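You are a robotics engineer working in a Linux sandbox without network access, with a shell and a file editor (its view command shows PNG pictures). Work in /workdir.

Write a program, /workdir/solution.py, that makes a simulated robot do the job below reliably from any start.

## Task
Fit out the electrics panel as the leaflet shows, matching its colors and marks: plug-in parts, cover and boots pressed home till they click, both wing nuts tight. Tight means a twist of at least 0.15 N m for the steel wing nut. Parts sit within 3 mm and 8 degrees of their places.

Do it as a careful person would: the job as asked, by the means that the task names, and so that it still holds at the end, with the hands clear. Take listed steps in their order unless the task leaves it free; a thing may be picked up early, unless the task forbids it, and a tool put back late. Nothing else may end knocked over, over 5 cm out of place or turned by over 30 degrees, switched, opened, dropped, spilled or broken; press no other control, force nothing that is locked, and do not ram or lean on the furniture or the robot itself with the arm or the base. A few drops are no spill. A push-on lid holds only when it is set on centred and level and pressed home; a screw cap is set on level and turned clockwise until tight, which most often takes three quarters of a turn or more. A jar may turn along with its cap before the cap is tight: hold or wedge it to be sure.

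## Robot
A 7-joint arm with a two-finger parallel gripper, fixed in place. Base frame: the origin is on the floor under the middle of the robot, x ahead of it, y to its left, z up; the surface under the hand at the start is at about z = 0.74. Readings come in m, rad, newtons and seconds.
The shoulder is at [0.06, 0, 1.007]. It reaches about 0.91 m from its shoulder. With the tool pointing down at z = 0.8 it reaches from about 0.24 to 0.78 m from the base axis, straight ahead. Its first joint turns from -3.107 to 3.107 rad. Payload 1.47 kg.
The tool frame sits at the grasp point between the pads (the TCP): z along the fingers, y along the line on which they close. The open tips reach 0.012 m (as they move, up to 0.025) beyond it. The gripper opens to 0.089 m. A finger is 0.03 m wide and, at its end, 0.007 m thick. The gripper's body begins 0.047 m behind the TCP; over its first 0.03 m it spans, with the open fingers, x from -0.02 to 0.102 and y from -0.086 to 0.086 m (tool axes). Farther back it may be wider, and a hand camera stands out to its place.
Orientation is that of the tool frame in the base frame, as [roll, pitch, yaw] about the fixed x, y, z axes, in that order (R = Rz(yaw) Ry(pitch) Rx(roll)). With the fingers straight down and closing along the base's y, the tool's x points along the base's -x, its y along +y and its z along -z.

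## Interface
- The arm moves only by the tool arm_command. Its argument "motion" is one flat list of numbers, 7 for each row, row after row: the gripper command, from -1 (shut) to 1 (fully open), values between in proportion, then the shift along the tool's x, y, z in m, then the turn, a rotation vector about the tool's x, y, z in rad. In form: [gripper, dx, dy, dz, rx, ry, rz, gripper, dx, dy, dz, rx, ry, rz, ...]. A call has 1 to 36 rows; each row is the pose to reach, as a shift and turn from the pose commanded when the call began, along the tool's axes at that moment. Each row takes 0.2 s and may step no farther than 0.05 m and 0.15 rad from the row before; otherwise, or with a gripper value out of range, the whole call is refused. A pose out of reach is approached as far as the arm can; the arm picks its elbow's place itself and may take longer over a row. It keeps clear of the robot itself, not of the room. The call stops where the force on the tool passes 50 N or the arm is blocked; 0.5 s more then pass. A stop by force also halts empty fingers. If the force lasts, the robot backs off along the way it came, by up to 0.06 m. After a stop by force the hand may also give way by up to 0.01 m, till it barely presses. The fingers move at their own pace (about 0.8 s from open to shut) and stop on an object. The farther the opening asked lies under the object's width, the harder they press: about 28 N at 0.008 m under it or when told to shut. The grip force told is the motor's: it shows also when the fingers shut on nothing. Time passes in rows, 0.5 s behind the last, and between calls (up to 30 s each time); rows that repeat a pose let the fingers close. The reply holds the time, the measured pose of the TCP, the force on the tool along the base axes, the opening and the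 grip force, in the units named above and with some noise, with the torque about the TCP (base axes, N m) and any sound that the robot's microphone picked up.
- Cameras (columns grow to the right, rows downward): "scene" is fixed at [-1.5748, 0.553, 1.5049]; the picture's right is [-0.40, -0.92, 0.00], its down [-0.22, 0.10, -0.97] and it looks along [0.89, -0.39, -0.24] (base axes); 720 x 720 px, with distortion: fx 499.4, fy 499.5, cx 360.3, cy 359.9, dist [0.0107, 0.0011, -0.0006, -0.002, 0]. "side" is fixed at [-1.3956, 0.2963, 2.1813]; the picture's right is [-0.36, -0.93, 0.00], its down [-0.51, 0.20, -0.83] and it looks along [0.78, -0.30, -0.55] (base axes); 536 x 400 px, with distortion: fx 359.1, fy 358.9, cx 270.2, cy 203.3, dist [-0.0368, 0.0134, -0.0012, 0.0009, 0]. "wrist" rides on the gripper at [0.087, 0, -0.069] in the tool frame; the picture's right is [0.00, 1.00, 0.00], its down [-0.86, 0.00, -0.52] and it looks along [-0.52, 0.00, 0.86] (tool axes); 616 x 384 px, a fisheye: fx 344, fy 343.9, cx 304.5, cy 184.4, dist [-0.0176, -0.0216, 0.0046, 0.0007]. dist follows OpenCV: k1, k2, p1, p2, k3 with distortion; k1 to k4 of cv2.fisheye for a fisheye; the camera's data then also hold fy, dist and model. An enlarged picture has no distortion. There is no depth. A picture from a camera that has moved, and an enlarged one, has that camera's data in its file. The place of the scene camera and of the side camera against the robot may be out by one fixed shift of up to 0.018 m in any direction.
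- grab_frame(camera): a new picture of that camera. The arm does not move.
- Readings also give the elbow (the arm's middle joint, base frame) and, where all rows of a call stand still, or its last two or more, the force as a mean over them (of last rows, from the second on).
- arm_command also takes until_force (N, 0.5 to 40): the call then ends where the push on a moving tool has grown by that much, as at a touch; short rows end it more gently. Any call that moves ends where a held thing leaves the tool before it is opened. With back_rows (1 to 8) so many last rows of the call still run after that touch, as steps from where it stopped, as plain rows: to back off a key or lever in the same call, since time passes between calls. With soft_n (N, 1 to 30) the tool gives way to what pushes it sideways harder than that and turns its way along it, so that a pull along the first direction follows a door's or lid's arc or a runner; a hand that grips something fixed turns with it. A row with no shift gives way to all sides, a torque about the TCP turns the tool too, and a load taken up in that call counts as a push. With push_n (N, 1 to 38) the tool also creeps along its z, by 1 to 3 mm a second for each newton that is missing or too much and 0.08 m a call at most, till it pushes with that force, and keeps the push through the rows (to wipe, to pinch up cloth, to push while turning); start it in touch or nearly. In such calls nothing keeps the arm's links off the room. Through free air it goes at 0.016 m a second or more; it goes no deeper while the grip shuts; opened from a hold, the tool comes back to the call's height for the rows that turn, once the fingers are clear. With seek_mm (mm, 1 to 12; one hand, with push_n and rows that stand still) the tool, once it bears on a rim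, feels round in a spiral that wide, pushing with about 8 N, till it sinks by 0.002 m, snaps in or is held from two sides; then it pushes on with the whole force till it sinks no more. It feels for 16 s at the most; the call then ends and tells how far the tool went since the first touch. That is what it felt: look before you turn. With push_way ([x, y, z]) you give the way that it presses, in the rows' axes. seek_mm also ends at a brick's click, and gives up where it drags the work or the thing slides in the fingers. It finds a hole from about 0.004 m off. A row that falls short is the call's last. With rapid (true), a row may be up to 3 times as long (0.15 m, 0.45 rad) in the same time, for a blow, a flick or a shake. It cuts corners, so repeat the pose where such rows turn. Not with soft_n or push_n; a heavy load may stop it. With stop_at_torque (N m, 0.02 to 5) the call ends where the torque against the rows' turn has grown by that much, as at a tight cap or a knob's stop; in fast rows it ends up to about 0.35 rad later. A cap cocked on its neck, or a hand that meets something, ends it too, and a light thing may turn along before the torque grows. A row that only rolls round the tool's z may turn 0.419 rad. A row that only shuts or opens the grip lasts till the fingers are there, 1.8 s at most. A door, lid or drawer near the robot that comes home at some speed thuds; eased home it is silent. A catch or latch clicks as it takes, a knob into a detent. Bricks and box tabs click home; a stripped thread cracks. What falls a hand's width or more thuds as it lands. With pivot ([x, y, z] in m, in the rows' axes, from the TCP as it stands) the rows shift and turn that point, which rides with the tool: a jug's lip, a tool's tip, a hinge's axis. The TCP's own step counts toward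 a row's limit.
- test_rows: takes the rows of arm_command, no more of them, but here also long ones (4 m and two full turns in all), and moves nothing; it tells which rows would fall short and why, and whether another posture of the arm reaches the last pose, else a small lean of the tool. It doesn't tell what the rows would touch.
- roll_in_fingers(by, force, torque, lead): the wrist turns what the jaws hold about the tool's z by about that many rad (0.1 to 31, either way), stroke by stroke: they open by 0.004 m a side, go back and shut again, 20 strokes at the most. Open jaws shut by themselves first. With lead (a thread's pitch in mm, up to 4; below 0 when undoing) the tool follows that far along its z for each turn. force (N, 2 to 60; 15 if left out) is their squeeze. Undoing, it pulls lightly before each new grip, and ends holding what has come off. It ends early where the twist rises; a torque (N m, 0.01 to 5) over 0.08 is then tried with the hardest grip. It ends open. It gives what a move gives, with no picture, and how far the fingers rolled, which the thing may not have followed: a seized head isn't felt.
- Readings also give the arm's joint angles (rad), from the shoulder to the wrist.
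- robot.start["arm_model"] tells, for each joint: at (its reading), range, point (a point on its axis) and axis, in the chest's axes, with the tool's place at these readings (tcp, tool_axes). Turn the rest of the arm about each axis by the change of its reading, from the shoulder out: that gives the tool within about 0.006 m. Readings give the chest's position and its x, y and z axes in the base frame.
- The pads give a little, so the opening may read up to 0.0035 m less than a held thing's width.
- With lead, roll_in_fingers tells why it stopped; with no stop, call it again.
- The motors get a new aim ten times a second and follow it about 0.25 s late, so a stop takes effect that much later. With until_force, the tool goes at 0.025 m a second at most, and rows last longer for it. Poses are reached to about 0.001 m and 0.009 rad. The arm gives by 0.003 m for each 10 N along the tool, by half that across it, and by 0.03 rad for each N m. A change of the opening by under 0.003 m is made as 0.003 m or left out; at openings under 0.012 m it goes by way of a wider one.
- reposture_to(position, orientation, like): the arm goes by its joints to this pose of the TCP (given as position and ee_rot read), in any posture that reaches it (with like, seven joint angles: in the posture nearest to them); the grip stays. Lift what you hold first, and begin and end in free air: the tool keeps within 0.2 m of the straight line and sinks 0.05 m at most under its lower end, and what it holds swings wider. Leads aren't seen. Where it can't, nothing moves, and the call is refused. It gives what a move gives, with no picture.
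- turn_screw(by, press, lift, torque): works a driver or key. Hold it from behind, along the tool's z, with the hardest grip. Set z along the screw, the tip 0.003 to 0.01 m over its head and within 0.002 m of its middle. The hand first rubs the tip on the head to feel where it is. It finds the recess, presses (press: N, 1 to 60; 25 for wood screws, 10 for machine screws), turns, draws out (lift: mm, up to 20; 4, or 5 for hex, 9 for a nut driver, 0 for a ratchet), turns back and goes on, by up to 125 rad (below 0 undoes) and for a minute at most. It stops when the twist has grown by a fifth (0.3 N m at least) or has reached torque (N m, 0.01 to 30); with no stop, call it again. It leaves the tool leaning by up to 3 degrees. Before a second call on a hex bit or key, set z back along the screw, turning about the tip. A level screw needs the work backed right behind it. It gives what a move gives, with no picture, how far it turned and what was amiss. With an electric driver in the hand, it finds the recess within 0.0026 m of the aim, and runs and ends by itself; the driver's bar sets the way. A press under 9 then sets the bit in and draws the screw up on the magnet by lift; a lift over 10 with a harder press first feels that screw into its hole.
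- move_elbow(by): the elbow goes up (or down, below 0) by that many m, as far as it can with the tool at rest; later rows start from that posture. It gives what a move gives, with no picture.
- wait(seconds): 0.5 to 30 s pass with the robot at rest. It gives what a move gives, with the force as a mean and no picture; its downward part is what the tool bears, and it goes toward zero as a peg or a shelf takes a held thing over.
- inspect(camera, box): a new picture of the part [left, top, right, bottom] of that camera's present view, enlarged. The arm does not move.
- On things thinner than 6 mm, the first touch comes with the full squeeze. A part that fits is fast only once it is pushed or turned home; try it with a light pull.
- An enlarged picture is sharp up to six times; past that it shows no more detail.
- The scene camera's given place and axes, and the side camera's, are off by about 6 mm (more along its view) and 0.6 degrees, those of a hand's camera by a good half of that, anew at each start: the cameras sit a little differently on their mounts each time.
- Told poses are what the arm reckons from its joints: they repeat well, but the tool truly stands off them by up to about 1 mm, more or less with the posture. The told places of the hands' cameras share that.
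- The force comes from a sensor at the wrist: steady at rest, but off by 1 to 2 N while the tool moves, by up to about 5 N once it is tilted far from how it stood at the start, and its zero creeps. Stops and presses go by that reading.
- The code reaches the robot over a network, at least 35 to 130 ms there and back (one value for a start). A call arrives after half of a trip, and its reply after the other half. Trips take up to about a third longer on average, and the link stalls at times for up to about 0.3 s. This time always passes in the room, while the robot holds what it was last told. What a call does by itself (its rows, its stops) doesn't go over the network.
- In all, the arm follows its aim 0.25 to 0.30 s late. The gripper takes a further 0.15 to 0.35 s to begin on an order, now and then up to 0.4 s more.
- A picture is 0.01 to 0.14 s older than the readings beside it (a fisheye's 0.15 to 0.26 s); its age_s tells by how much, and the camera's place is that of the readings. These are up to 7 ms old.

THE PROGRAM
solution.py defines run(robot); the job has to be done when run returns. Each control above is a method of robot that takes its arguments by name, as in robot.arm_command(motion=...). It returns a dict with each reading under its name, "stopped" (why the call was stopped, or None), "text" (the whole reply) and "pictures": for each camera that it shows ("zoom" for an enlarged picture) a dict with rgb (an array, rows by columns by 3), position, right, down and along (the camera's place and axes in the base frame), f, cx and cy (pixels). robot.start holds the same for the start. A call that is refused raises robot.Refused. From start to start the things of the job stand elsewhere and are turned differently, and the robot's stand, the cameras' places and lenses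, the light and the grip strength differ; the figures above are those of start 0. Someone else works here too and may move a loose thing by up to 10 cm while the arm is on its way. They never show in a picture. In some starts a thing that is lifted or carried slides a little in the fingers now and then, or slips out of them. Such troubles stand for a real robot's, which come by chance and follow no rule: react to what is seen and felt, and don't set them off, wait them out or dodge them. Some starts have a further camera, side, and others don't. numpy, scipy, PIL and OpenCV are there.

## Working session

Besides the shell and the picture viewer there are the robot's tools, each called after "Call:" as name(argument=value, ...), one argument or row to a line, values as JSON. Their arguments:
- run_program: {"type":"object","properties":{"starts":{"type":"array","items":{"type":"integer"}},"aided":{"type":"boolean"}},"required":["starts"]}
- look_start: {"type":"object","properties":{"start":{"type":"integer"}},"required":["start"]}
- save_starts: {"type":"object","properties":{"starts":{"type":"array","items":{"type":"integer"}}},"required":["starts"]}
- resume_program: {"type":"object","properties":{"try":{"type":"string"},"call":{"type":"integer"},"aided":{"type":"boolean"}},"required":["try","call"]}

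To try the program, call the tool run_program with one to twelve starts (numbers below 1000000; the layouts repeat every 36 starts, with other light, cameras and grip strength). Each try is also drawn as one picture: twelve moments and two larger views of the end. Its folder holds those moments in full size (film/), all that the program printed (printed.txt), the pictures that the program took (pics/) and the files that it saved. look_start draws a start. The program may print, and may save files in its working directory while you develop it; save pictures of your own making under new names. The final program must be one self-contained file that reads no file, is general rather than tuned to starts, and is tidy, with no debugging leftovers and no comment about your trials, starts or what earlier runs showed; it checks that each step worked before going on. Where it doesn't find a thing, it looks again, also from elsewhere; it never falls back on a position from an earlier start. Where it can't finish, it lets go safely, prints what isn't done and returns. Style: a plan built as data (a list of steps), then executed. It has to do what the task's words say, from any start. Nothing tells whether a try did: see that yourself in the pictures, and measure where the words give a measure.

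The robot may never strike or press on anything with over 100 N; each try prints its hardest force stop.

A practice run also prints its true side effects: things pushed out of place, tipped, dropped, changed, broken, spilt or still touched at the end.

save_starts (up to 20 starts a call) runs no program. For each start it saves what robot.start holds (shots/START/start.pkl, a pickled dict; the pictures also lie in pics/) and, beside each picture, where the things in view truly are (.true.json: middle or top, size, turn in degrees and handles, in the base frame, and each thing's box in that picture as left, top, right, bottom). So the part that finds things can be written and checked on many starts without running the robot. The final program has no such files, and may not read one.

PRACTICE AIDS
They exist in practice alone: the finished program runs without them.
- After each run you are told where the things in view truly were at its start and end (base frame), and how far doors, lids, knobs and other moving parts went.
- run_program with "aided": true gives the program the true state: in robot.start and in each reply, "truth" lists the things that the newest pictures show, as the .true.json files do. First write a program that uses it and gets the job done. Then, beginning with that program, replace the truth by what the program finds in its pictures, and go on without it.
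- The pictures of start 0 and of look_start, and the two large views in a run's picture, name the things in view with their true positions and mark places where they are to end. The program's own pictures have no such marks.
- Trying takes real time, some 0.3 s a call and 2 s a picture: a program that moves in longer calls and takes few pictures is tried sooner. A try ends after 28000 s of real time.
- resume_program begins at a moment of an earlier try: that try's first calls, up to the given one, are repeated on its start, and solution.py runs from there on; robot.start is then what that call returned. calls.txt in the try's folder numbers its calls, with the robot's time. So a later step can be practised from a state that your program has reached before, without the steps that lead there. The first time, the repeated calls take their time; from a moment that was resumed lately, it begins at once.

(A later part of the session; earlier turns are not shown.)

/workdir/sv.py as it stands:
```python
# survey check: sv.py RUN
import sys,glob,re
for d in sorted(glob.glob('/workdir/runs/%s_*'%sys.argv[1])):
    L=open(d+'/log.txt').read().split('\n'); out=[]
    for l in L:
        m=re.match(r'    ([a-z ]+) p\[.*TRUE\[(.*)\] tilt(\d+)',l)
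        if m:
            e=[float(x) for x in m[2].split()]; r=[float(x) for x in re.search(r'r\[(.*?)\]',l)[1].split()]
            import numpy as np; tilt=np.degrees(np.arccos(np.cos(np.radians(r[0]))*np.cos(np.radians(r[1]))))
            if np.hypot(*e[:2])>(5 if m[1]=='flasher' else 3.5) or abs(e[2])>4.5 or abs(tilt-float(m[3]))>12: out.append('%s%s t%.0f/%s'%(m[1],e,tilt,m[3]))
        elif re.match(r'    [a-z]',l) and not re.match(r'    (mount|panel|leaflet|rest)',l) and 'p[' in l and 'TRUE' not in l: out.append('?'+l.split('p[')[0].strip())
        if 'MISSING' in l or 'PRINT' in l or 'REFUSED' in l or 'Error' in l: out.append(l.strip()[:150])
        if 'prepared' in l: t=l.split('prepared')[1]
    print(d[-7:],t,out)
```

Call:
run_program(
  starts=[54,55,56,57,58,59,60,61,62],
  aided=true,
)

```text
start 54: the program ran to its end; ended at 67 s after 53 calls; force stops 0; side effects: none; picture: runs/046_start54/film.png
truly, at the start (base frame, m): battery pad middle [0.221, 0.636, 0.758], turned -62.0 degrees; small battery middle [0.267, 0.415, 0.786], turned -16.0 degrees; hold-down bar middle [0.252, 0.577, 0.758], turned -62.0 degrees; steel wing nut middle [0.225, 0.281, 0.746], turned 148.0 degrees; red terminal boot middle [0.089, 0.569, 0.747], turned 38.0 degrees; steel wing nut middle [0.155, 0.368, 0.746], turned 60.0 degrees; black terminal boot middle [0.115, 0.411, 0.747], turned -96.0 degrees; beige fuse middle [0.71, 0.196, 0.743], turned -88.0 degrees; red fuse middle [0.323, 0.276, 0.749], turned -96.0 degrees; blue fuse middle [0.637, -0.161, 0.743], turned -108.0 degrees; white fuse middle [0.588, 0.211, 0.749], turned -41.0 degrees; relay middle [0.753, 0.334, 0.754], turned 71.0 degrees; relay middle [0.602, 0.074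, 0.754], turned -46.0 degrees; relay middle [0.633, 0.29, 0.754], turned 75.0 degrees; flasher middle [0.558, 0.129, 0.755], turned -110.0 degrees; ignition unit middle [0.378, 0.13, 0.754], turned 135.0 degrees
truly, at the end (base frame, m): battery pad middle [0.221, 0.636, 0.758], turned -62.0 degrees; small battery middle [0.267, 0.415, 0.786], turned -16.0 degrees; hold-down bar middle [0.252, 0.577, 0.758], turned -62.0 degrees; steel wing nut middle [0.225, 0.281, 0.746], turned 148.0 degrees; red terminal boot middle [0.089, 0.569, 0.747], turned 38.0 degrees; steel wing nut middle [0.155, 0.368, 0.746], turned 60.0 degrees; black terminal boot middle [0.115, 0.411, 0.747], turned -96.0 degrees; beige fuse middle [0.71, 0.196, 0.743], turned -88.0 degrees; red fuse middle [0.323, 0.276, 0.749], turned -96.0 degrees; blue fuse middle [0.637, -0.161, 0.743], turned -108.0 degrees; yellow fuse middle [0.611, 0.018, 0.743], turned -145.0 degrees; white fuse middle [0.588, 0.211, 0.749], turned -41.0 degrees; green fuse middle [0.737, -0.004, 0.743], turned 164.0 degrees; relay middle [0.753, 0.334, 0.754], turned 71.0 degrees; relay middle [0.602, 0.074, 0.754], turned -46.0 degrees; relay middle [0.633, 0.29, 0.754], turned 75.0 degrees

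start 55: the program ran to its end; ended at 195 s after 125 calls; force stops 0; side effects: none; picture: runs/046_start55/film.png
truly, at the start (base frame, m): battery pad middle [0.195, 0.649, 0.758], turned -50.0 degrees; small battery middle [0.3, 0.527, 0.786], turned 98.0 degrees; hold-down bar middle [0.237, 0.598, 0.758], turned -50.0 degrees; steel wing nut middle [0.011, 0.586, 0.746], turned 104.0 degrees; red terminal boot middle [0.209, 0.402, 0.747], turned -15.0 degrees; steel wing nut middle [0.249, 0.24, 0.746], turned 101.0 degrees; black terminal boot middle [0.152, 0.369, 0.747], turned 9.0 degrees; beige fuse middle [0.409, 0.029, 0.743], turned -78.0 degrees; red fuse middle [0.378, 0.326, 0.749], turned 84.0 degrees; yellow fuse middle [0.76, 0.272, 0.743], turned -49.0 degrees; white fuse middle [0.576, 0.054, 0.743], turned 42.0 degrees; relay middle [0.258, 0.319, 0.754], turned -114.0 degrees; relay middle [0.771, 0.102, 0.754], turned -172.0 degrees; relay middle [0.355, 0.136, 0.754], turned 72.0 degrees; flasher middle [0.517, 0.081, 0.755], turned 135.0 degrees; ignition unit middle [0.643, 0.285, 0.754], turned -168.0 degrees
truly, at the end (base frame, m): battery pad middle [0.195, 0.649, 0.758], turned -50.0 degrees; small battery middle [0.3, 0.527, 0.786], turned 98.0 degrees; hold-down bar middle [0.237, 0.598, 0.758], turned -50.0 degrees; steel wing nut middle [0.011, 0.586, 0.746], turned 104.0 degrees; red terminal boot middle [0.209, 0.402, 0.747], turned -15.0 degrees; steel wing nut middle [0.249, 0.24, 0.746], turned 101.0 degrees; black terminal boot middle [0.152, 0.369, 0.747], turned 9.0 degrees; beige fuse middle [0.409, 0.029, 0.743], turned -78.0 degrees; red fuse middle [0.378, 0.326, 0.749], turned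 84.0 degrees; blue fuse middle [0.754, 0.162, 0.743], turned 67.0 degrees; yellow fuse middle [0.76, 0.272, 0.743], turned -49.0 degrees; white fuse middle [0.576, 0.054, 0.743], turned 42.0 degrees; green fuse middle [0.527, 0.192, 0.748], turned -45.0 degrees; relay middle [0.258, 0.319, 0.754], turned -114.0 degrees; relay middle [0.771, 0.102, 0.754], turned -172.0 degrees; relay middle [0.355, 0.136, 0.754], turned 72.0 degrees

start 56: the program ran to its end; ended at 62 s after 52 calls; force stops 0; side effects: none; picture: runs/046_start56/film.png
truly, at the start (base frame, m): battery pad middle [0.157, 0.727, 0.758], turned -16.0 degrees; small battery middle [0.034, 0.574, 0.786], turned 60.0 degrees; hold-down bar middle [0.22, 0.709, 0.758], turned -16.0 degrees; steel wing nut middle [0.256, 0.619, 0.746], turned -122.0 degrees; red terminal boot middle [0.214, 0.42, 0.747], turned -6.0 degrees; steel wing nut middle [0.419, 0.614, 0.746], turned 150.0 degrees; black terminal boot middle [0.394, 0.196, 0.747], turned 36.0 degrees; beige fuse middle [0.591, 0.429, 0.743], turned -155.0 degrees; red fuse middle [0.463, 0.419, 0.749], turned -78.0 degrees; blue fuse middle [0.441, 0.18, 0.743], turned 52.0 degrees; white fuse middle [0.648, 0.372, 0.743], turned 72.0 degrees; relay middle [0.293, 0.261, 0.754], turned 156.0 degrees; relay middle [0.609, 0.117, 0.754], turned -5.0 degrees; relay middle [0.536, 0.149, 0.754], turned -33.0 degrees; flasher middle [0.713, -0.045, 0.755], turned -176.0 degrees; ignition unit middle [0.816, 0.199, 0.754], turned -17.0 degrees
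truly, at the end (base frame, m): battery pad middle [0.157, 0.727, 0.758], turned -16.0 degrees; small battery middle [0.034, 0.574, 0.786], turned 60.0 degrees; hold-down bar middle [0.22, 0.709, 0.758], turned -16.0 degrees; steel wing nut middle [0.256, 0.619, 0.746], turned -122.0 degrees; red terminal boot middle [0.214, 0.42, 0.747], turned -6.0 degrees; steel wing nut middle [0.419, 0.614, 0.746], turned 150.0 degrees; black terminal boot middle [0.394, 0.196, 0.747], turned 36.0 degrees; beige fuse middle [0.591, 0.429, 0.743], turned -155.0 degrees; red fuse middle [0.463, 0.419, 0.749], turned -78.0 degrees; blue fuse middle [0.441, 0.18, 0.743], turned 52.0 degrees; yellow fuse middle [0.563, 0.202, 0.743], turned -126.0 degrees; white fuse middle [0.648, 0.372, 0.743], turned 72.0 degrees; green fuse middle [0.741, 0.091, 0.743], turned -141.0 degrees; relay middle [0.293, 0.261, 0.754], turned 156.0 degrees; relay middle [0.609, 0.117, 0.754], turned -5.0 degrees; relay middle [0.536, 0.149, 0.754], turned -33.0 degrees

start 57: the program ran to its end; ended at 63 s after 52 calls; force stops 0; side effects: none; picture: runs/046_start57/film.png
truly, at the start (base frame, m): battery pad middle [0.249, 0.718, 0.758], turned -58.0 degrees; small battery middle [0.005, 0.658, 0.786], turned 15.0 degrees; hold-down bar middle [0.284, 0.662, 0.758], turned -58.0 degrees; steel wing nut middle [0.26, 0.349, 0.746], turned -177.0 degrees; red terminal boot middle [0.32, 0.391, 0.747], turned 133.0 degrees; steel wing nut middle [0.146, 0.491, 0.746], turned -34.0 degrees; black terminal boot middle [0.247, 0.415, 0.747], turned -108.0 degrees; beige fuse middle [0.439, 0.482, 0.749], turned 178.0 degrees; red fuse middle [0.59, 0.035, 0.743], turned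 -120.0 degrees; blue fuse middle [0.536, 0.271, 0.743], turned -142.0 degrees; yellow fuse middle [0.679, 0.333, 0.743], turned 35.0 degrees; white fuse middle [0.439, 0.299, 0.749], turned -108.0 degrees; green fuse middle [0.469, 0.361, 0.749], turned 153.0 degrees; relay middle [0.411, 0.223, 0.754], turned 7.0 degrees; relay middle [0.568, 0.495, 0.754], turned 144.0 degrees; relay middle [0.747, 0.362, 0.754], turned 73.0 degrees
truly, at the end (base frame, m): battery pad middle [0.249, 0.718, 0.758], turned -58.0 degrees; small battery middle [0.005, 0.658, 0.786], turned 15.0 degrees; hold-down bar middle [0.284, 0.662, 0.758], turned -58.0 degrees; steel wing nut middle [0.26, 0.349, 0.746], turned -177.0 degrees; red terminal boot middle [0.32, 0.391, 0.747], turned 133.0 degrees; steel wing nut middle [0.146, 0.491, 0.746], turned -34.0 degrees; black terminal boot middle [0.247, 0.415, 0.747], turned -108.0 degrees; beige fuse middle [0.439, 0.482, 0.749], turned 178.0 degrees; blue fuse middle [0.536, 0.271, 0.743], turned -142.0 degrees; yellow fuse middle [0.679, 0.333, 0.743], turned 35.0 degrees; white fuse middle [0.439, 0.299, 0.749], turned -108.0 degrees; green fuse middle [0.469, 0.361, 0.749], turned 153.0 degrees; relay middle [0.411, 0.223, 0.754], turned 7.0 degrees; relay middle [0.568, 0.495, 0.754], turned 144.0 degrees; relay middle [0.747, 0.362, 0.754], turned 73.0 degrees; flasher middle [0.736, 0.151, 0.755], turned 139.0 degrees

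start 58: the program ran to its end; ended at 67 s after 52 calls; force stops 0; side effects: none; picture: runs/046_start58/film.png
truly, at the start (base frame, m): battery pad middle [0.455, 0.603, 0.758], turned -100.0 degrees; small battery middle [0.45, 0.398, 0.786], turned -32.0 degrees; hold-down bar middle [0.444, 0.538, 0.758], turned -100.0 degrees; steel wing nut middle [0.29, 0.419, 0.746], turned 140.0 degrees; red terminal boot middle [0.27, 0.259, 0.747], turned 1.0 degrees; steel wing nut middle [0.324, 0.288, 0.746], turned -65.0 degrees; black terminal boot middle [0.601, 0.223, 0.747], turned 95.0 degrees; beige fuse middle [0.506, 0.166, 0.749], turned 105.0 degrees; red fuse middle [0.459, -0.144, 0.743], turned -108.0 degrees; blue fuse middle [0.268, -0.169, 0.743], turned 45.0 degrees; yellow fuse middle [0.299, -0.264, 0.743], turned -126.0 degrees; white fuse middle [0.385, -0.186, 0.743], turned 139.0 degrees; green fuse middle [0.475, -0.195, 0.743], turned 78.0 degrees; relay middle [0.636, -0.009, 0.754], turned 55.0 degrees; relay middle [0.602, 0.143, 0.754], turned 78.0 degrees; relay middle [0.38, -0.307, 0.754], turned -98.0 degrees
truly, at the end (base frame, m): battery pad middle [0.455, 0.603, 0.758], turned -100.0 degrees; small battery middle [0.45, 0.398, 0.786], turned -32.0 degrees; hold-down bar middle [0.444, 0.538, 0.758], turned -100.0 degrees; steel wing nut middle [0.29, 0.419, 0.746], turned 140.0 degrees; red terminal boot middle [0.27, 0.259, 0.747], turned 1.0 degrees; steel wing nut middle [0.324, 0.288, 0.746], turned -65.0 degrees; black terminal boot middle [0.601, 0.223, 0.747], turned 95.0 degrees; beige fuse middle [0.506, 0.166, 0.749], turned 105.0 degrees; relay middle [0.636, -0.009, 0.754], turned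 55.0 degrees; relay middle [0.602, 0.143, 0.754], turned 78.0 degrees; relay middle [0.38, -0.307, 0.754], turned -98.0 degrees; flasher middle [0.702, -0.063, 0.755], turned -126.0 degrees; ignition unit middle [0.295, 0.132, 0.754], turned 41.0 degrees; fuse cover middle [0.58, -0.178, 0.752], turned 16.0 degrees; pad rest middle [0.451, 0.579, 0.747], turned -100.0 degrees

start 59: the program ran to its end; ended at 159 s after 100 calls; force stops 0; side effects: none; picture: runs/046_start59/film.png
truly, at the start (base frame, m): battery pad middle [0.472, 0.458, 0.758], turned -106.0 degrees; small battery middle [0.539, 0.26, 0.786], turned -53.0 degrees; hold-down bar middle [0.453, 0.395, 0.758], turned -106.0 degrees; steel wing nut middle [0.413, 0.28, 0.746], turned 120.0 degrees; red terminal boot middle [0.332, 0.313, 0.747], turned -120.0 degrees; steel wing nut middle [0.411, 0.131, 0.746], turned 3.0 degrees; black terminal boot middle [0.343, 0.477, 0.747], turned -170.0 degrees; beige fuse middle [0.315, -0.078, 0.743], turned 159.0 degrees; blue fuse middle [0.682, -0.433, 0.743], turned 77.0 degrees; yellow fuse middle [0.419, -0.314, 0.743], turned 63.0 degrees; white fuse middle [0.424, 0.021, 0.749], turned 133.0 degrees; green fuse middle [0.659, -0.35, 0.743], turned -17.0 degrees; relay middle [0.448, -0.244, 0.754], turned 85.0 degrees; relay middle [0.329, -0.02, 0.754], turned 86.0 degrees; relay middle [0.612, -0.174, 0.754], turned -13.0 degrees; flasher middle [0.361, -0.424, 0.755], turned 28.0 degrees
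truly, at the end (base frame, m): battery pad middle [0.472, 0.458, 0.758], turned -106.0 degrees; small battery middle [0.539, 0.26, 0.786], turned -53.0 degrees; hold-down bar middle [0.453, 0.395, 0.758], turned -106.0 degrees; steel wing nut middle [0.413, 0.28, 0.746], turned 120.0 degrees; red terminal boot middle [0.332, 0.313, 0.747], turned -120.0 degrees; steel wing nut middle [0.411, 0.131, 0.746], turned 3.0 degrees; black terminal boot middle [0.343, 0.477, 0.747], turned -170.0 degrees; beige fuse middle [0.315, -0.078, 0.743], turned 159.0 degrees; red fuse middle [0.624, -0.028, 0.747], turned 5.0 degrees; blue fuse middle [0.682, -0.433, 0.743], turned 77.0 degrees; yellow fuse middle [0.419, -0.314, 0.743], turned 63.0 degrees; white fuse middle [0.424, 0.021, 0.749], turned 133.0 degrees; green fuse middle [0.659, -0.35, 0.743], turned -17.0 degrees; relay middle [0.448, -0.244, 0.754], turned 85.0 degrees; relay middle [0.329, -0.02, 0.754], turned 86.0 degrees; relay middle [0.612, -0.174, 0.754], turned -13.0 degrees

start 60: the program ran to its end; ended at 65 s after 52 calls; force stops 0; side effects: none; picture: runs/046_start60/film.png
truly, at the start (base frame, m): battery pad middle [0.128, 0.737, 0.758], turned -66.0 degrees; small battery middle [0.186, 0.565, 0.786], turned -28.0 degrees; hold-down bar middle [0.156, 0.677, 0.758], turned -66.0 degrees; steel wing nut middle [0.3, 0.623, 0.746], turned 15.0 degrees; red terminal boot middle [0.065, 0.543, 0.747], turned 64.0 degrees; steel wing nut middle [-0.027, 0.652, 0.746], turned 36.0 degrees; black terminal boot middle [0.197, 0.361, 0.747], turned 5.0 degrees; beige fuse middle [0.363, 0.301, 0.749], turned -148.0 degrees; red fuse middle [0.321, 0.21, 0.743], turned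 -27.0 degrees; blue fuse middle [0.366, 0.394, 0.749], turned 128.0 degrees; yellow fuse middle [0.542, 0.327, 0.743], turned -139.0 degrees; white fuse middle [0.689, 0.092, 0.743], turned 60.0 degrees; green fuse middle [0.492, 0.199, 0.743], turned -66.0 degrees; relay middle [0.288, 0.27, 0.754], turned 66.0 degrees; relay middle [0.657, -0.009, 0.754], turned 25.0 degrees; relay middle [0.7, 0.4, 0.754], turned 35.0 degrees
truly, at the end (base frame, m): battery pad middle [0.128, 0.737, 0.758], turned -66.0 degrees; small battery middle [0.186, 0.565, 0.786], turned -28.0 degrees; hold-down bar middle [0.156, 0.677, 0.758], turned -66.0 degrees; steel wing nut middle [0.3, 0.623, 0.746], turned 15.0 degrees; red terminal boot middle [0.065, 0.543, 0.747], turned 64.0 degrees; steel wing nut middle [-0.027, 0.652, 0.746], turned 36.0 degrees; black terminal boot middle [0.197, 0.361, 0.747], turned 5.0 degrees; beige fuse middle [0.363, 0.301, 0.749], turned -148.0 degrees; blue fuse middle [0.366, 0.394, 0.749], turned 128.0 degrees; yellow fuse middle [0.542, 0.327, 0.743], turned -139.0 degrees; white fuse middle [0.689, 0.092, 0.743], turned 60.0 degrees; green fuse middle [0.492, 0.199, 0.743], turned -66.0 degrees; relay middle [0.288, 0.27, 0.754], turned 66.0 degrees; relay middle [0.657, -0.009, 0.754], turned 25.0 degrees; relay middle [0.7, 0.4, 0.754], turned 35.0 degrees; flasher middle [0.592, 0.151, 0.755], turned 103.0 degrees

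start 61: the program ran to its end; ended at 193 s after 124 calls; force stops 0; side effects: none; picture: runs/046_start61/film.png
truly, at the start (base frame, m): battery pad middle [0.489, 0.462, 0.758], turned -83.0 degrees; small battery middle [0.45, 0.294, 0.786], turned 173.0 degrees; hold-down bar middle [0.498, 0.397, 0.758], turned -83.0 degrees; steel wing nut middle [0.71, 0.266, 0.746], turned 53.0 degrees; red terminal boot middle [0.392, 0.131, 0.747], turned 14.0 degrees; steel wing nut middle [0.375, 0.19, 0.746], turned 144.0 degrees; black terminal boot middle [0.587, 0.553, 0.747], turned 155.0 degrees; beige fuse middle [0.672, -0.268, 0.743], turned 143.0 degrees; blue fuse middle [0.378, -0.147, 0.743], turned 140.0 degrees; yellow fuse middle [0.502, -0.303, 0.743], turned 48.0 degrees; white fuse middle [0.458, -0.373, 0.743], turned -84.0 degrees; green fuse middle [0.465, -0.116, 0.743], turned -77.0 degrees; relay middle [0.389, -0.028, 0.754], turned 56.0 degrees; relay middle [0.407, 0.035, 0.754], turned 102.0 degrees; relay middle [0.395, -0.407, 0.754], turned 168.0 degrees; flasher middle [0.723, -0.232, 0.755], turned -107.0 degrees
truly, at the end (base frame, m): battery pad middle [0.489, 0.462, 0.758], turned -83.0 degrees; small battery middle [0.45, 0.294, 0.786], turned 173.0 degrees; hold-down bar middle [0.498, 0.397, 0.758], turned -83.0 degrees; steel wing nut middle [0.71, 0.266, 0.746], turned 53.0 degrees; red terminal boot middle [0.392, 0.131, 0.747], turned 14.0 degrees; steel wing nut middle [0.375, 0.19, 0.746], turned 144.0 degrees; black terminal boot middle [0.587, 0.553, 0.747], turned 155.0 degrees; beige fuse middle [0.672, -0.268, 0.743], turned 143.0 degrees; red fuse middle [0.586, 0.006, 0.755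], turned -148.0 degrees; blue fuse middle [0.378, -0.147, 0.743], turned 140.0 degrees; yellow fuse middle [0.502, -0.303, 0.743], turned 48.0 degrees; white fuse middle [0.458, -0.373, 0.743], turned -84.0 degrees; green fuse middle [0.465, -0.116, 0.743], turned -77.0 degrees; relay middle [0.389, -0.028, 0.754], turned 56.0 degrees; relay middle [0.407, 0.035, 0.754], turned 102.0 degrees; relay middle [0.395, -0.407, 0.754], turned 168.0 degrees

start 62: the program ran to its end; ended at 64 s after 52 calls; force stops 0; side effects: none; picture: runs/046_start62/film.png
truly, at the start (base frame, m): battery pad middle [0.362, 0.587, 0.758], turned -57.0 degrees; small battery middle [0.242, 0.352, 0.786], turned 46.0 degrees; hold-down bar middle [0.398, 0.532, 0.758], turned -57.0 degrees; steel wing nut middle [0.189, 0.431, 0.746], turned 173.0 degrees; red terminal boot middle [0.407, 0.122, 0.747], turned 153.0 degrees; steel wing nut middle [0.272, 0.733, 0.746], turned 153.0 degrees; black terminal boot middle [0.078, 0.446, 0.747], turned 134.0 degrees; beige fuse middle [0.565, -0.042, 0.743], turned -62.0 degrees; red fuse middle [0.547, 0.214, 0.749], turned -165.0 degrees; blue fuse middle [0.552, 0.163, 0.749], turned 140.0 degrees; white fuse middle [0.473, 0.146, 0.743], turned -135.0 degrees; green fuse middle [0.718, 0.32, 0.743], turned 24.0 degrees; relay middle [0.484, 0.084, 0.754], turned -28.0 degrees; relay middle [0.73, -0.095, 0.754], turned -106.0 degrees; relay middle [0.341, 0.266, 0.754], turned 144.0 degrees; flasher middle [0.775, 0.023, 0.755], turned -155.0 degrees
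truly, at the end (base frame, m): battery pad middle [0.362, 0.587, 0.758], turned -57.0 degrees; small battery middle [0.242, 0.352, 0.786], turned 46.0 degrees; hold-down bar middle [0.398, 0.532, 0.758], turned -57.0 degrees; steel wing nut middle [0.189, 0.431, 0.746], turned 173.0 degrees; red terminal boot middle [0.407, 0.122, 0.747], turned 153.0 degrees; steel wing nut middle [0.272, 0.733, 0.746], turned 153.0 degrees; black terminal boot middle [0.078, 0.446, 0.747], turned 134.0 degrees; beige fuse middle [0.565, -0.042, 0.743], turned -62.0 degrees; red fuse middle [0.547, 0.214, 0.749], turned -165.0 degrees; blue fuse middle [0.552, 0.163, 0.749], turned 140.0 degrees; yellow fuse middle [0.785, 0.138, 0.743], turned 82.0 degrees; white fuse middle [0.473, 0.146, 0.743], turned -135.0 degrees; green fuse middle [0.718, 0.32, 0.743], turned 24.0 degrees; relay middle [0.484, 0.084, 0.754], turned -28.0 degrees; relay middle [0.73, -0.095, 0.754], turned -106.0 degrees; relay middle [0.341, 0.266, 0.754], turned 144.0 degrees
```

Call:
run_program(
  starts=[63,64,65,66,67,68,69,70,71],
  aided=true,
)

```text
start 63: the program ran to its end; ended at 180 s after 118 calls; force stops 0; side effects: none; picture: runs/047_start63/film.png
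truly, at the start (base frame, m): battery pad middle [0.115, 0.689, 0.758], turned -33.0 degrees; small battery middle [0.262, 0.561, 0.786], turned 140.0 degrees; hold-down bar middle [0.17, 0.652, 0.758], turned -33.0 degrees; steel wing nut middle [0.185, 0.434, 0.746], turned 66.0 degrees; red terminal boot middle [0.106, 0.472, 0.747], turned -54.0 degrees; steel wing nut middle [0.274, 0.281, 0.746], turned -42.0 degrees; black terminal boot middle [0.155, 0.466, 0.747], turned 40.0 degrees; beige fuse middle [0.687, -0.043, 0.743], turned -145.0 degrees; red fuse middle [0.601, -0.08, 0.743], turned 48.0 degrees; blue fuse middle [0.365, 0.381, 0.749], turned 99.0 degrees; white fuse middle [0.451, 0.209, 0.747], turned -135.0 degrees; relay middle [0.402, 0.173, 0.754], turned -5.0 degrees; relay middle [0.799, 0.144, 0.754], turned -85.0 degrees; relay middle [0.597, 0.122, 0.754], turned -69.0 degrees; flasher middle [0.663, 0.087, 0.755], turned 35.0 degrees; ignition unit middle [0.767, 0.383, 0.754], turned 86.0 degrees
truly, at the end (base frame, m): battery pad middle [0.115, 0.689, 0.758], turned -33.0 degrees; small battery middle [0.262, 0.561, 0.786], turned 140.0 degrees; hold-down bar middle [0.17, 0.652, 0.758], turned -33.0 degrees; steel wing nut middle [0.185, 0.434, 0.746], turned 66.0 degrees; red terminal boot middle [0.106, 0.472, 0.747], turned -54.0 degrees; steel wing nut middle [0.274, 0.281, 0.746], turned -42.0 degrees; black terminal boot middle [0.155, 0.466, 0.747], turned 40.0 degrees; red fuse middle [0.601, -0.08, 0.743], turned 48.0 degrees; blue fuse middle [0.365, 0.381, 0.749], turned 99.0 degrees; white fuse middle [0.451, 0.209, 0.747], turned -135.0 degrees; relay middle [0.402, 0.173, 0.754], turned -5.0 degrees; relay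 middle [0.799, 0.144, 0.754], turned -85.0 degrees; relay middle [0.597, 0.122, 0.754], turned -69.0 degrees; flasher middle [0.663, 0.087, 0.755], turned 35.0 degrees; ignition unit middle [0.767, 0.383, 0.754], turned 86.0 degrees; fuse cover middle [0.72, 0.297, 0.752], turned 135.0 degrees

start 64: the program ran to its end; ended at 157 s after 100 calls; force stops 0; side effects: none; picture: runs/047_start64/film.png
truly, at the start (base frame, m): battery pad middle [0.337, 0.611, 0.758], turned -64.0 degrees; small battery middle [0.098, 0.65, 0.786], turned 68.0 degrees; hold-down bar middle [0.366, 0.552, 0.758], turned -64.0 degrees; steel wing nut middle [0.314, 0.412, 0.746], turned -124.0 degrees; red terminal boot middle [0.494, 0.55, 0.747], turned 55.0 degrees; steel wing nut middle [0.318, 0.329, 0.746], turned 28.0 degrees; black terminal boot middle [0.219, 0.375, 0.747], turned -75.0 degrees; red fuse middle [0.379, 0.456, 0.743], turned 154.0 degrees; relay middle [0.659, 0.066, 0.754], turned -29.0 degrees; relay middle [0.82, -0.118, 0.754], turned 113.0 degrees; relay middle [0.871, 0.114, 0.754], turned 111.0 degrees; flasher middle [0.731, -0.13, 0.755], turned -12.0 degrees; ignition unit middle [0.735, 0.249, 0.754], turned 13.0 degrees; fuse cover middle [0.813, 0.041, 0.752], turned 109.0 degrees
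truly, at the end (base frame, m): battery pad middle [0.337, 0.611, 0.758], turned -64.0 degrees; small battery middle [0.098, 0.65, 0.786], turned 68.0 degrees; hold-down bar middle [0.366, 0.552, 0.758], turned -64.0 degrees; steel wing nut middle [0.314, 0.412, 0.746], turned -124.0 degrees; red terminal boot middle [0.494, 0.55, 0.747], turned 55.0 degrees; steel wing nut middle [0.318, 0.329, 0.746], turned 28.0 degrees; black terminal boot middle [0.219, 0.375, 0.747], turned -75.0 degrees; red fuse middle [0.379, 0.456, 0.743], turned 154.0 degrees; yellow fuse middle [0.709, -0.065, 0.743], turned -161.0 degrees; relay middle [0.659, 0.066, 0.754], turned -29.0 degrees; relay middle [0.82, -0.118, 0.754], turned 113.0 degrees; relay middle [0.871, 0.114, 0.754], turned 111.0 degrees; flasher middle [0.731, -0.13, 0.755], turned -12.0 degrees; ignition unit middle [0.735, 0.249, 0.754], turned 13.0 degrees; fuse cover middle [0.813, 0.041, 0.752], turned 109.0 degrees; pad rest middle [0.347, 0.589, 0.747], turned -64.0 degrees

start 65: the program ran to its end; ended at 194 s after 118 calls; force stops 0; side effects: none; picture: runs/047_start65/film.png
truly, at the start (base frame, m): battery pad middle [0.458, 0.505, 0.758], turned -105.0 degrees; small battery middle [0.445, 0.318, 0.786], turned 110.0 degrees; hold-down bar middle [0.44, 0.441, 0.758], turned -105.0 degrees; steel wing nut middle [0.344, 0.268, 0.746], turned 11.0 degrees; red terminal boot middle [0.42, 0.579, 0.747], turned 123.0 degrees; steel wing nut middle [0.402, 0.237, 0.746], turned -111.0 degrees; black terminal boot middle [0.604, 0.227, 0.747], turned -132.0 degrees; beige fuse middle [0.52, -0.277, 0.743], turned 77.0 degrees; red fuse middle [0.613, 0.141, 0.743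], turned 35.0 degrees; blue fuse middle [0.518, -0.341, 0.743], turned -20.0 degrees; yellow fuse middle [0.366, -0.015, 0.747], turned 180.0 degrees; white fuse middle [0.592, -0.285, 0.743], turned -74.0 degrees; green fuse middle [0.394, -0.317, 0.743], turned 36.0 degrees; relay middle [0.58, -0.06, 0.755], turned -6.0 degrees; relay middle [0.434, -0.257, 0.754], turned -158.0 degrees; relay middle [0.304, -0.055, 0.754], turned -110.0 degrees
truly, at the end (base frame, m): battery pad middle [0.458, 0.505, 0.758], turned -105.0 degrees; small battery middle [0.445, 0.318, 0.786], turned 110.0 degrees; hold-down bar middle [0.44, 0.441, 0.758], turned -105.0 degrees; steel wing nut middle [0.344, 0.268, 0.746], turned 11.0 degrees; red terminal boot middle [0.42, 0.579, 0.747], turned 123.0 degrees; steel wing nut middle [0.402, 0.237, 0.746], turned -111.0 degrees; black terminal boot middle [0.604, 0.227, 0.747], turned -132.0 degrees; red fuse middle [0.613, 0.141, 0.743], turned 35.0 degrees; yellow fuse middle [0.366, -0.015, 0.747], turned 180.0 degrees; relay middle [0.58, -0.06, 0.755], turned -6.0 degrees; relay middle [0.434, -0.257, 0.754], turned -158.0 degrees; relay middle [0.304, -0.055, 0.754], turned -110.0 degrees; flasher middle [0.644, -0.303, 0.755], turned -5.0 degrees; ignition unit middle [0.307, 0.154, 0.754], turned 103.0 degrees; fuse cover middle [0.58, -0.195, 0.752], turned -90.0 degrees; unit rest middle [0.495, -0.17, 0.746], turned -90.0 degrees

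start 66: the program ran to its end; ended at 104 s after 58 calls; force stops 0; side effects: none; picture: runs/047_start66/film.png
truly, at the start (base frame, m): battery pad middle [0.082, 0.5, 0.758], turned -20.0 degrees; small battery middle [0.334, 0.481, 0.786], turned 23.0 degrees; hold-down bar middle [0.144, 0.477, 0.758], turned -20.0 degrees; steel wing nut middle [0.243, 0.399, 0.746], turned -144.0 degrees; red terminal boot middle [0.214, 0.305, 0.747], turned 117.0 degrees; steel wing nut middle [0.348, 0.586, 0.746], turned -42.0 degrees; black terminal boot middle [0.158, 0.387, 0.747], turned -16.0 degrees; beige fuse middle [0.746, -0.123, 0.743], turned 122.0 degrees; red fuse middle [0.482, 0.289, 0.749], turned 16.0 degrees; blue fuse middle [0.352, 0.266, 0.749], turned 40.0 degrees; yellow fuse middle [0.621, 0.036, 0.743], turned -31.0 degrees; white fuse middle [0.808, 0.085, 0.743], turned 118.0 degrees; green fuse middle [0.461, 0.114, 0.744], turned -154.0 degrees; relay middle [0.694, -0.058, 0.754], turned -136.0 degrees; relay middle [0.649, 0.26, 0.754], turned 155.0 degrees; relay middle [0.393, 0.133, 0.754], turned -55.0 degrees
truly, at the end (base frame, m): battery pad middle [0.082, 0.5, 0.758], turned -20.0 degrees; small battery middle [0.334, 0.481, 0.786], turned 23.0 degrees; hold-down bar middle [0.144, 0.477, 0.758], turned -20.0 degrees; steel wing nut middle [0.243, 0.399, 0.746], turned -144.0 degrees; red terminal boot middle [0.214, 0.305, 0.747], turned 117.0 degrees; steel wing nut middle [0.348, 0.586, 0.746], turned -42.0 degrees; black terminal boot middle [0.158, 0.387, 0.747], turned -16.0 degrees; beige fuse middle [0.746, -0.123, 0.743], turned 122.0 degrees; red fuse middle [0.482, 0.289, 0.749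], turned 16.0 degrees; blue fuse middle [0.352, 0.266, 0.749], turned 40.0 degrees; yellow fuse middle [0.621, 0.036, 0.743], turned -31.0 degrees; white fuse middle [0.808, 0.085, 0.743], turned 118.0 degrees; green fuse middle [0.461, 0.114, 0.744], turned -154.0 degrees; relay middle [0.694, -0.058, 0.754], turned -136.0 degrees; relay middle [0.649, 0.26, 0.754], turned 155.0 degrees; relay middle [0.393, 0.133, 0.754], turned -55.0 degrees

start 67: the program ran to its end; ended at 65 s after 52 calls; force stops 0; side effects: none; picture: runs/047_start67/film.png
truly, at the start (base frame, m): battery pad middle [0.535, 0.392, 0.758], turned -106.0 degrees; small battery middle [0.32, 0.039, 0.786], turned 20.0 degrees; hold-down bar middle [0.517, 0.329, 0.758], turned -106.0 degrees; steel wing nut middle [0.573, 0.204, 0.746], turned 28.0 degrees; red terminal boot middle [0.429, 0.258, 0.747], turned -98.0 degrees; steel wing nut middle [0.466, 0.495, 0.746], turned -105.0 degrees; black terminal boot middle [0.343, 0.213, 0.747], turned 36.0 degrees; beige fuse middle [0.626, -0.267, 0.743], turned 11.0 degrees; red fuse middle [0.346, -0.185, 0.743], turned 123.0 degrees; blue fuse middle [0.574, -0.045, 0.747], turned 0.0 degrees; yellow fuse middle [0.538, -0.441, 0.743], turned 175.0 degrees; green fuse middle [0.406, -0.168, 0.749], turned 138.0 degrees; relay middle [0.291, -0.186, 0.754], turned 48.0 degrees; relay middle [0.617, -0.133, 0.754], turned 114.0 degrees; relay middle [0.405, -0.281, 0.754], turned -156.0 degrees; flasher middle [0.315, -0.123, 0.755], turned 164.0 degrees
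truly, at the end (base frame, m): battery pad middle [0.535, 0.392, 0.758], turned -106.0 degrees; small battery middle [0.32, 0.039, 0.786], turned 20.0 degrees; hold-down bar middle [0.517, 0.329, 0.758], turned -106.0 degrees; steel wing nut middle [0.573, 0.204, 0.746], turned 28.0 degrees; red terminal boot middle [0.429, 0.258, 0.747], turned -98.0 degrees; steel wing nut middle [0.466, 0.495, 0.746], turned -105.0 degrees; black terminal boot middle [0.343, 0.213, 0.747], turned 36.0 degrees; beige fuse middle [0.626, -0.267, 0.743], turned 11.0 degrees; blue fuse middle [0.574, -0.045, 0.747], turned 0.0 degrees; yellow fuse middle [0.538, -0.441, 0.743], turned 175.0 degrees; relay middle [0.291, -0.186, 0.754], turned 48.0 degrees; relay middle [0.617, -0.133, 0.754], turned 114.0 degrees; relay middle [0.405, -0.281, 0.754], turned -156.0 degrees; flasher middle [0.315, -0.123, 0.755], turned 164.0 degrees; ignition unit middle [0.593, 0.066, 0.754], turned -100.0 degrees; fuse cover middle [0.63, -0.364, 0.752], turned -52.0 degrees

start 68: the program ran to its end; ended at 68 s after 52 calls; force stops 0; side effects: none; picture: runs/047_start68/film.png
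truly, at the start (base frame, m): battery pad middle [0.216, 0.478, 0.758], turned -29.0 degrees; small battery middle [0.091, 0.654, 0.786], turned 142.0 degrees; hold-down bar middle [0.274, 0.446, 0.758], turned -29.0 degrees; steel wing nut middle [0.087, 0.423, 0.746], turned -119.0 degrees; red terminal boot middle [0.065, 0.551, 0.747], turned 80.0 degrees; steel wing nut middle [0.213, 0.296, 0.746], turned 38.0 degrees; black terminal boot middle [0.115, 0.482, 0.747], turned 105.0 degrees; beige fuse middle [0.759, -0.053, 0.743], turned 44.0 degrees; red fuse middle [0.768, 0.08, 0.743], turned 126.0 degrees; blue fuse middle [0.713, 0.018, 0.743], turned 143.0 degrees; yellow fuse middle [0.722, -0.113, 0.743], turned 125.0 degrees; white fuse middle [0.626, 0.32, 0.743], turned 124.0 degrees; green fuse middle [0.531, -0.086, 0.743], turned -100.0 degrees; relay middle [0.55, 0.402, 0.754], turned -16.0 degrees; relay middle [0.697, 0.25, 0.754], turned -115.0 degrees; relay middle [0.363, 0.148, 0.754], turned -140.0 degrees
truly, at the end (base frame, m): battery pad middle [0.216, 0.478, 0.758], turned -29.0 degrees; small battery middle [0.091, 0.654, 0.786], turned 142.0 degrees; hold-down bar middle [0.274, 0.446, 0.758], turned -29.0 degrees; steel wing nut middle [0.087, 0.423, 0.746], turned -119.0 degrees; red terminal boot middle [0.065, 0.551, 0.747], turned 80.0 degrees; steel wing nut middle [0.213, 0.296, 0.746], turned 38.0 degrees; black terminal boot middle [0.115, 0.482, 0.747], turned 105.0 degrees; beige fuse middle [0.759, -0.053, 0.743], turned 44.0 degrees; red fuse middle [0.768, 0.08, 0.743], turned 126.0 degrees; blue fuse middle [0.713, 0.018, 0.743], turned 143.0 degrees; yellow fuse middle [0.722, -0.113, 0.743], turned 125.0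 degrees; white fuse middle [0.626, 0.32, 0.743], turned 124.0 degrees; relay middle [0.55, 0.402, 0.754], turned -16.0 degrees; relay middle [0.697, 0.25, 0.754], turned -115.0 degrees; relay middle [0.363, 0.148, 0.754], turned -140.0 degrees; flasher middle [0.4, 0.09, 0.755], turned 19.0 degrees

start 69: the program ran to its end; ended at 73 s after 57 calls; force stops 0; side effects: none; picture: runs/047_start69/film.png
truly, at the start (base frame, m): battery pad middle [0.172, 0.717, 0.758], turned -59.0 degrees; small battery middle [0.247, 0.553, 0.786], turned -5.0 degrees; hold-down bar middle [0.207, 0.661, 0.758], turned -59.0 degrees; steel wing nut middle [0.09, 0.512, 0.746], turned 1.0 degrees; red terminal boot middle [0.193, 0.318, 0.747], turned -121.0 degrees; steel wing nut middle [0.3, 0.217, 0.746], turned 49.0 degrees; black terminal boot middle [0.162, 0.427, 0.747], turned 73.0 degrees; beige fuse middle [0.593, 0.01, 0.743], turned -136.0 degrees; red fuse middle [0.315, 0.124, 0.743], turned -50.0 degrees; yellow fuse middle [0.24, 0.25, 0.743], turned -75.0 degrees; white fuse middle [0.361, 0.176, 0.743], turned -17.0 degrees; green fuse middle [0.614, -0.029, 0.743], turned 84.0 degrees; relay middle [0.532, 0.116, 0.754], turned -166.0 degrees; relay middle [0.641, 0.085, 0.754], turned 92.0 degrees; relay middle [0.59, 0.294, 0.754], turned 160.0 degrees; flasher middle [0.669, 0.33, 0.755], turned 173.0 degrees
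truly, at the end (base frame, m): battery pad middle [0.172, 0.717, 0.758], turned -59.0 degrees; small battery middle [0.247, 0.553, 0.786], turned -5.0 degrees; hold-down bar middle [0.207, 0.661, 0.758], turned -59.0 degrees; steel wing nut middle [0.09, 0.512, 0.746], turned 1.0 degrees; red terminal boot middle [0.193, 0.318, 0.747], turned -121.0 degrees; steel wing nut middle [0.3, 0.217, 0.746], turned 49.0 degrees; black terminal boot middle [0.162, 0.427, 0.747], turned 73.0 degrees; red fuse middle [0.315, 0.124, 0.743], turned -50.0 degrees; blue fuse middle [0.562, 0.056, 0.743], turned -103.0 degrees; yellow fuse middle [0.24, 0.25, 0.743], turned -75.0 degrees; white fuse middle [0.361, 0.176, 0.743], turned -17.0 degrees; relay middle [0.532, 0.116, 0.754], turned -166.0 degrees; relay middle [0.641, 0.085, 0.754], turned 92.0 degrees; relay middle [0.59, 0.294, 0.754], turned 160.0 degrees; flasher middle [0.669, 0.33, 0.755], turned 173.0 degrees; ignition unit middle [0.696, 0.156, 0.754], turned 11.0 degrees

start 70: the program ran to its end; ended at 63 s after 52 calls; force stops 0; side effects: none; picture: runs/047_start70/film.png
truly, at the start (base frame, m): battery pad middle [0.169, 0.731, 0.758], turned -57.0 degrees; small battery middle [0.174, 0.475, 0.786], turned 160.0 degrees; hold-down bar middle [0.205, 0.676, 0.758], turned -57.0 degrees; steel wing nut middle [0.179, 0.326, 0.746], turned 7.0 degrees; red terminal boot middle [0.273, 0.529, 0.747], turned 98.0 degrees; steel wing nut middle [0.452, 0.497, 0.746], turned 68.0 degrees; black terminal boot middle [0.001, 0.7, 0.747], turned 160.0 degrees; beige fuse middle [0.473, 0.401, 0.749], turned 78.0 degrees; red fuse middle [0.609, 0.366, 0.743], turned 156.0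 degrees; blue fuse middle [0.501, 0.097, 0.743], turned -99.0 degrees; yellow fuse middle [0.655, 0.174, 0.743], turned 171.0 degrees; white fuse middle [0.601, -0.065, 0.743], turned -75.0 degrees; green fuse middle [0.53, 0.162, 0.743], turned -113.0 degrees; relay middle [0.39, 0.142, 0.754], turned -48.0 degrees; relay middle [0.739, 0.362, 0.754], turned 1.0 degrees; relay middle [0.575, 0.098, 0.754], turned 64.0 degrees
truly, at the end (base frame, m): battery pad middle [0.169, 0.731, 0.758], turned -57.0 degrees; small battery middle [0.174, 0.475, 0.786], turned 160.0 degrees; hold-down bar middle [0.205, 0.676, 0.758], turned -57.0 degrees; steel wing nut middle [0.179, 0.326, 0.746], turned 7.0 degrees; red terminal boot middle [0.273, 0.529, 0.747], turned 98.0 degrees; steel wing nut middle [0.452, 0.497, 0.746], turned 68.0 degrees; black terminal boot middle [0.001, 0.7, 0.747], turned 160.0 degrees; beige fuse middle [0.473, 0.401, 0.749], turned 78.0 degrees; red fuse middle [0.609, 0.366, 0.743], turned 156.0 degrees; blue fuse middle [0.501, 0.097, 0.743], turned -99.0 degrees; yellow fuse middle [0.655, 0.174, 0.743], turned 171.0 degrees; green fuse middle [0.53, 0.162, 0.743], turned -113.0 degrees; relay middle [0.39, 0.142, 0.754], turned -48.0 degrees; relay middle [0.739, 0.362, 0.754], turned 1.0 degrees; relay middle [0.575, 0.098, 0.754], turned 64.0 degrees; flasher middle [0.658, 0.33, 0.755], turned 105.0 degrees

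start 71: the program ran to its end; ended at 67 s after 52 calls; force stops 0; side effects: none; picture: runs/047_start71/film.png
truly, at the start (base frame, m): battery pad middle [0.507, 0.317, 0.758], turned -79.0 degrees; small battery middle [0.52, 0.158, 0.786], turned -94.0 degrees; hold-down bar middle [0.519, 0.252, 0.758], turned -79.0 degrees; steel wing nut middle [0.346, 0.205, 0.746], turned 104.0 degrees; red terminal boot middle [0.307, 0.011, 0.747], turned -75.0 degrees; steel wing nut middle [0.42, 0.192, 0.746], turned 8.0 degrees; black terminal boot middle [0.334, -0.064, 0.747], turned -7.0 degrees; beige fuse middle [0.607, -0.267, 0.743], turned -123.0 degrees; red fuse middle [0.611, -0.323, 0.743], turned -135.0 degrees; blue fuse middle [0.558, -0.387, 0.743], turned 130.0 degrees; yellow fuse middle [0.291, -0.09, 0.743], turned 19.0 degrees; white fuse middle [0.503, -0.411, 0.743], turned -135.0 degrees; green fuse middle [0.302, -0.158, 0.743], turned -65.0 degrees; relay middle [0.685, -0.357, 0.754], turned -1.0 degrees; relay middle [0.387, -0.593, 0.754], turned -138.0 degrees; relay middle [0.382, -0.473, 0.754], turned 2.0 degrees
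truly, at the end (base frame, m): battery pad middle [0.507, 0.317, 0.758], turned -79.0 degrees; small battery middle [0.52, 0.158, 0.786], turned -94.0 degrees; hold-down bar middle [0.519, 0.252, 0.758], turned -79.0 degrees; steel wing nut middle [0.346, 0.205, 0.746], turned 104.0 degrees; red terminal boot middle [0.307, 0.011, 0.747], turned -75.0 degrees; steel wing nut middle [0.42, 0.192, 0.746], turned 8.0 degrees; black terminal boot middle [0.334, -0.064, 0.747], turned -7.0 degrees; beige fuse middle [0.607, -0.267, 0.743], turned -123.0 degrees; red fuse middle [0.611, -0.323, 0.743], turned -135.0 degrees; blue fuse middle [0.558, -0.387, 0.743], turned 130.0 degrees; white fuse middle [0.503, -0.411, 0.743], turned -135.0 degrees; relay middle [0.685, -0.357, 0.754], turned -1.0 degrees; relay middle [0.387, -0.593, 0.754], turned -138.0 degrees; relay middle [0.382, -0.473, 0.754], turned 2.0 degrees; flasher middle [0.382, -0.398, 0.755], turned -105.0 degrees; ignition unit middle [0.421, -0.28, 0.754], turned -42.0 degrees
```

```bash
cd /workdir; sed -i "s/elif re.match(r'    \[a-z\]',l) and not re.match(r'    (mount|panel|leaflet|rest)',l)/elif re.match(r'    [a-z]',l) and not re.match(r'    (mount|panel|leaflet|rest|rack|ign|cover|flash|cradle)',l)/" sv.py; python3 sv.py 046; python3 sv.py 047; for d in runs/04[67]*; do grep -E '^(examine|search)' $d/log.txt | cut -c1-110 | sed "s/^/${d: -2} /" | head -12; done
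```

```text
start54  t 66 real 328 cpu 71 MB 330 []
start55  t 194 real 435 cpu 81 MB 457 ['green fuse MISSING']
start56  t 62 real 329 cpu 67 MB 329 ['ignition unit[0.1, -2.3, -0.6] t12/0']
start57  t 63 real 333 cpu 69 MB 330 []
start58  t 67 real 352 cpu 75 MB 330 []
start59  t 159 real 413 cpu 77 MB 414 ['red fuse[198.9, -6.0, -9.4] t90/90', 'wing nut MISSING']
start60  t 65 real 330 cpu 66 MB 330 []
start61  t 193 real 430 cpu 79 MB 454 ['red fuse[101.6, -27.8, 5.5] t90/9']
start62  t 63 real 340 cpu 71 MB 331 []
start63  t 180 real 430 cpu 80 MB 469 ['white fuse MISSING']
start64  t 157 real 411 cpu 78 MB 426 ['wing nut MISSING']
start65  t 194 real 454 cpu 85 MB 459 ['yellow fuse MISSING']
start66  t 104 real 357 cpu 71 MB 366 []
start67  t 64 real 344 cpu 73 MB 328 []
start68  t 68 real 346 cpu 73 MB 330 []
start69  t 73 real 348 cpu 73 MB 329 ['REFUSED reposture_to it found no way there; nothing moved [ 1.22  0.14 -0.06  1.41 -0.02  1.24  0.1 ] [ 1.44  0.84 -0.01  0.34 -0.03  1.62  0.09]', 'REFUSED reposture_to it found no way there; nothing moved [ 1.3   0.48  0.02  0.88 -0.05  1.42  0.1 ] [ 1.44  0.84 -0.01  0.34 -0.03  1.62  0.09]', 'REFUSED reposture_to it found no way there; nothing moved [ 1.36  0.65  0.04  0.63 -0.07  1.51  0.11] [ 1.44  0.84 -0.01  0.34 -0.03  1.62  0.09]']
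start70  t 63 real 307 cpu 68 MB 331 []
start71  t 67 real 352 cpu 74 MB 328 []
55 examine(green fuse) -> 0.20 p[-164.4 -255.7   12.5] r[180.   -0.2  90.3]  cpu0.9
55 examine(green fuse) -> 0.11 p[ -97.4 -108.4   15.6] r[  19.9  -89.8 -108.7]  cpu0.5
55 examine(green fuse) -> 0.28 p[-164.6 -272.3    8.6] r[179.9  -0.2  89.5]  cpu0.7
55 examine(green fuse) -> 0.12 p[ -98.4 -109.7   15.6] r[  19.8  -89.8 -109.9]  cpu0.9
55 search(green fuse) -> False  cpu5.1
55 examine(green fuse) -> 0.19 p[-87.5 -19.9   9.8] r[  82.5    7.8 -175.3]  cpu0.6
55 examine(green fuse) -> 0.34 p[ -13.9 -153.1    5.3] r[ 89.7 -21.4  91.3] TRUE[ 0.4 -0.5  2.5] tilt89 cpu0.8
59 examine(wing nut) -> 0.20 p[-64.4  -9.7  32.8] r[ 89.9   0.6 179.7] TRUE[-44.1 116.8 -27.3] tilt90 cpu0.5
59 search(wing nut) -> False  cpu1.8
59 examine(wing nut) -> 0.23 p[-65.3  -3.2  26.3] r[ 0.1 -0.1  6.2] TRUE[-43.2 118.8 -29.2] tilt90 cpu0.5
61 examine(red fuse) -> 0.33 p[-95.5 -28.8   9. ] r[90.  -0.2 89.8]  cpu0.8
61 examine(red fuse) -> 0.29 p[-94.2 -31.3   9. ] r[90.  -0.2 89.6]  cpu0.6
61 examine(red fuse) -> 0.41 p[-78.5 -31.7   9. ] r[ 90.    0.2 -89.1]  cpu0.5
61 examine(red fuse) -> 0.20 p[  6.5 -62.4  16.1] r[179.9  -0.2 116.1] TRUE[10.   2.6  1.1] tilt9 cpu0.6
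61 search(red fuse) -> False  cpu4.8
61 examine(red fuse) -> 0.23 p[ 13.5 -65.7  16.6] r[-105.6  -80.7   36.2] TRUE[ 3.9  3.2 -2.2] tilt9 cpu0.8
61 examine(red fuse) -> 0.42 p[-82.4 -32.    9. ] r[ 90.    0.2 -89.7]  cpu0.6
63 examine(white fuse) -> 0.29 p[ -94.8 -100.6   15.6] r[ 22.5 -89.9 159. ] TRUE[ 18.7 -34.9  -9.7] tilt85 cpu0.6
63 examine(white fuse) -> 0.40 p[ -79.7 -108.9    8.6] r[ 90.1  -0.  -89.3] TRUE[  6.2 -35.7  -2.7] tilt85 cpu0.5
63 examine(white fuse) -> 0.28 p[ -94.1 -107.     8.6] r[90.   0.  89.4] TRUE[ 13.7 -30.8  -2.7] tilt85 cpu0.6
63 search(white fuse) -> False  cpu3.8
63 examine(white fuse) -> 0.27 p[ -93.5 -108.5   12. ] r[100.5   7.1  93.5] TRUE[ 12.4 -30.3  -5.5] tilt85 cpu0.6
63 examine(white fuse) -> 0.23 p[-57.7 -14.9  28.6] r[  90.     0.1 -180. ] TRUE[  56.9 -121.8  -22.6] tilt85 cpu
64 examine(wing nut) -> 0.16 p[-83.6 -77.1  23.7] r[20.   2.6 91.8] TRUE[-175.9  131.4  -25.7] tilt90 cpu0.6
64 search(wing nut) -> False  cpu1.5
64 examine(wing nut) -> 0.05 p[124.7 628.    7.2] r[  90.     6.3 -137.7] TRUE[ 179.5 -430.5   -0.5] tilt90 cpu0.
65 examine(yellow fuse) -> 0.24 p[-87.7 -59.6   8.5] r[  90.     0.1 -178.4] TRUE[-14.7 -26.2  -2.3] tilt90 cpu0.
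65 examine(yellow fuse) -> 0.16 p[79.2 30.1 18.5] r[180.   -0.1   7.2] TRUE[-182.  -112.4   -9.3] tilt90 cpu0.5
65 examine(yellow fuse) -> 0.18 p[22.3 -9.6 19. ] r[166.9  -2.1  92.2] TRUE[-125.6  -73.1   -9.9] tilt90 cpu0.6
65 examine(yellow fuse) -> 0.33 p[-78.4 -50.6   8.6] r[ 90.1   0.  -92. ] TRUE[-21.2 -32.5  -2.3] tilt90 cpu0.5
65 search(yellow fuse) -> False  cpu4.5
65 examine(yellow fuse) -> 0.18 p[-93.6 -62.9  15.5] r[ 13.  -89.9 167.9] TRUE[-11.6 -20.2  -9.3] tilt90 cpu0.7
66 examine(green fuse) -> 0.55 p[-115.1 -109.6    2.8] r[73.4 -9.8 41.3] TRUE[ 1.2  0.1 -0.7] tilt73 cpu0.6
```

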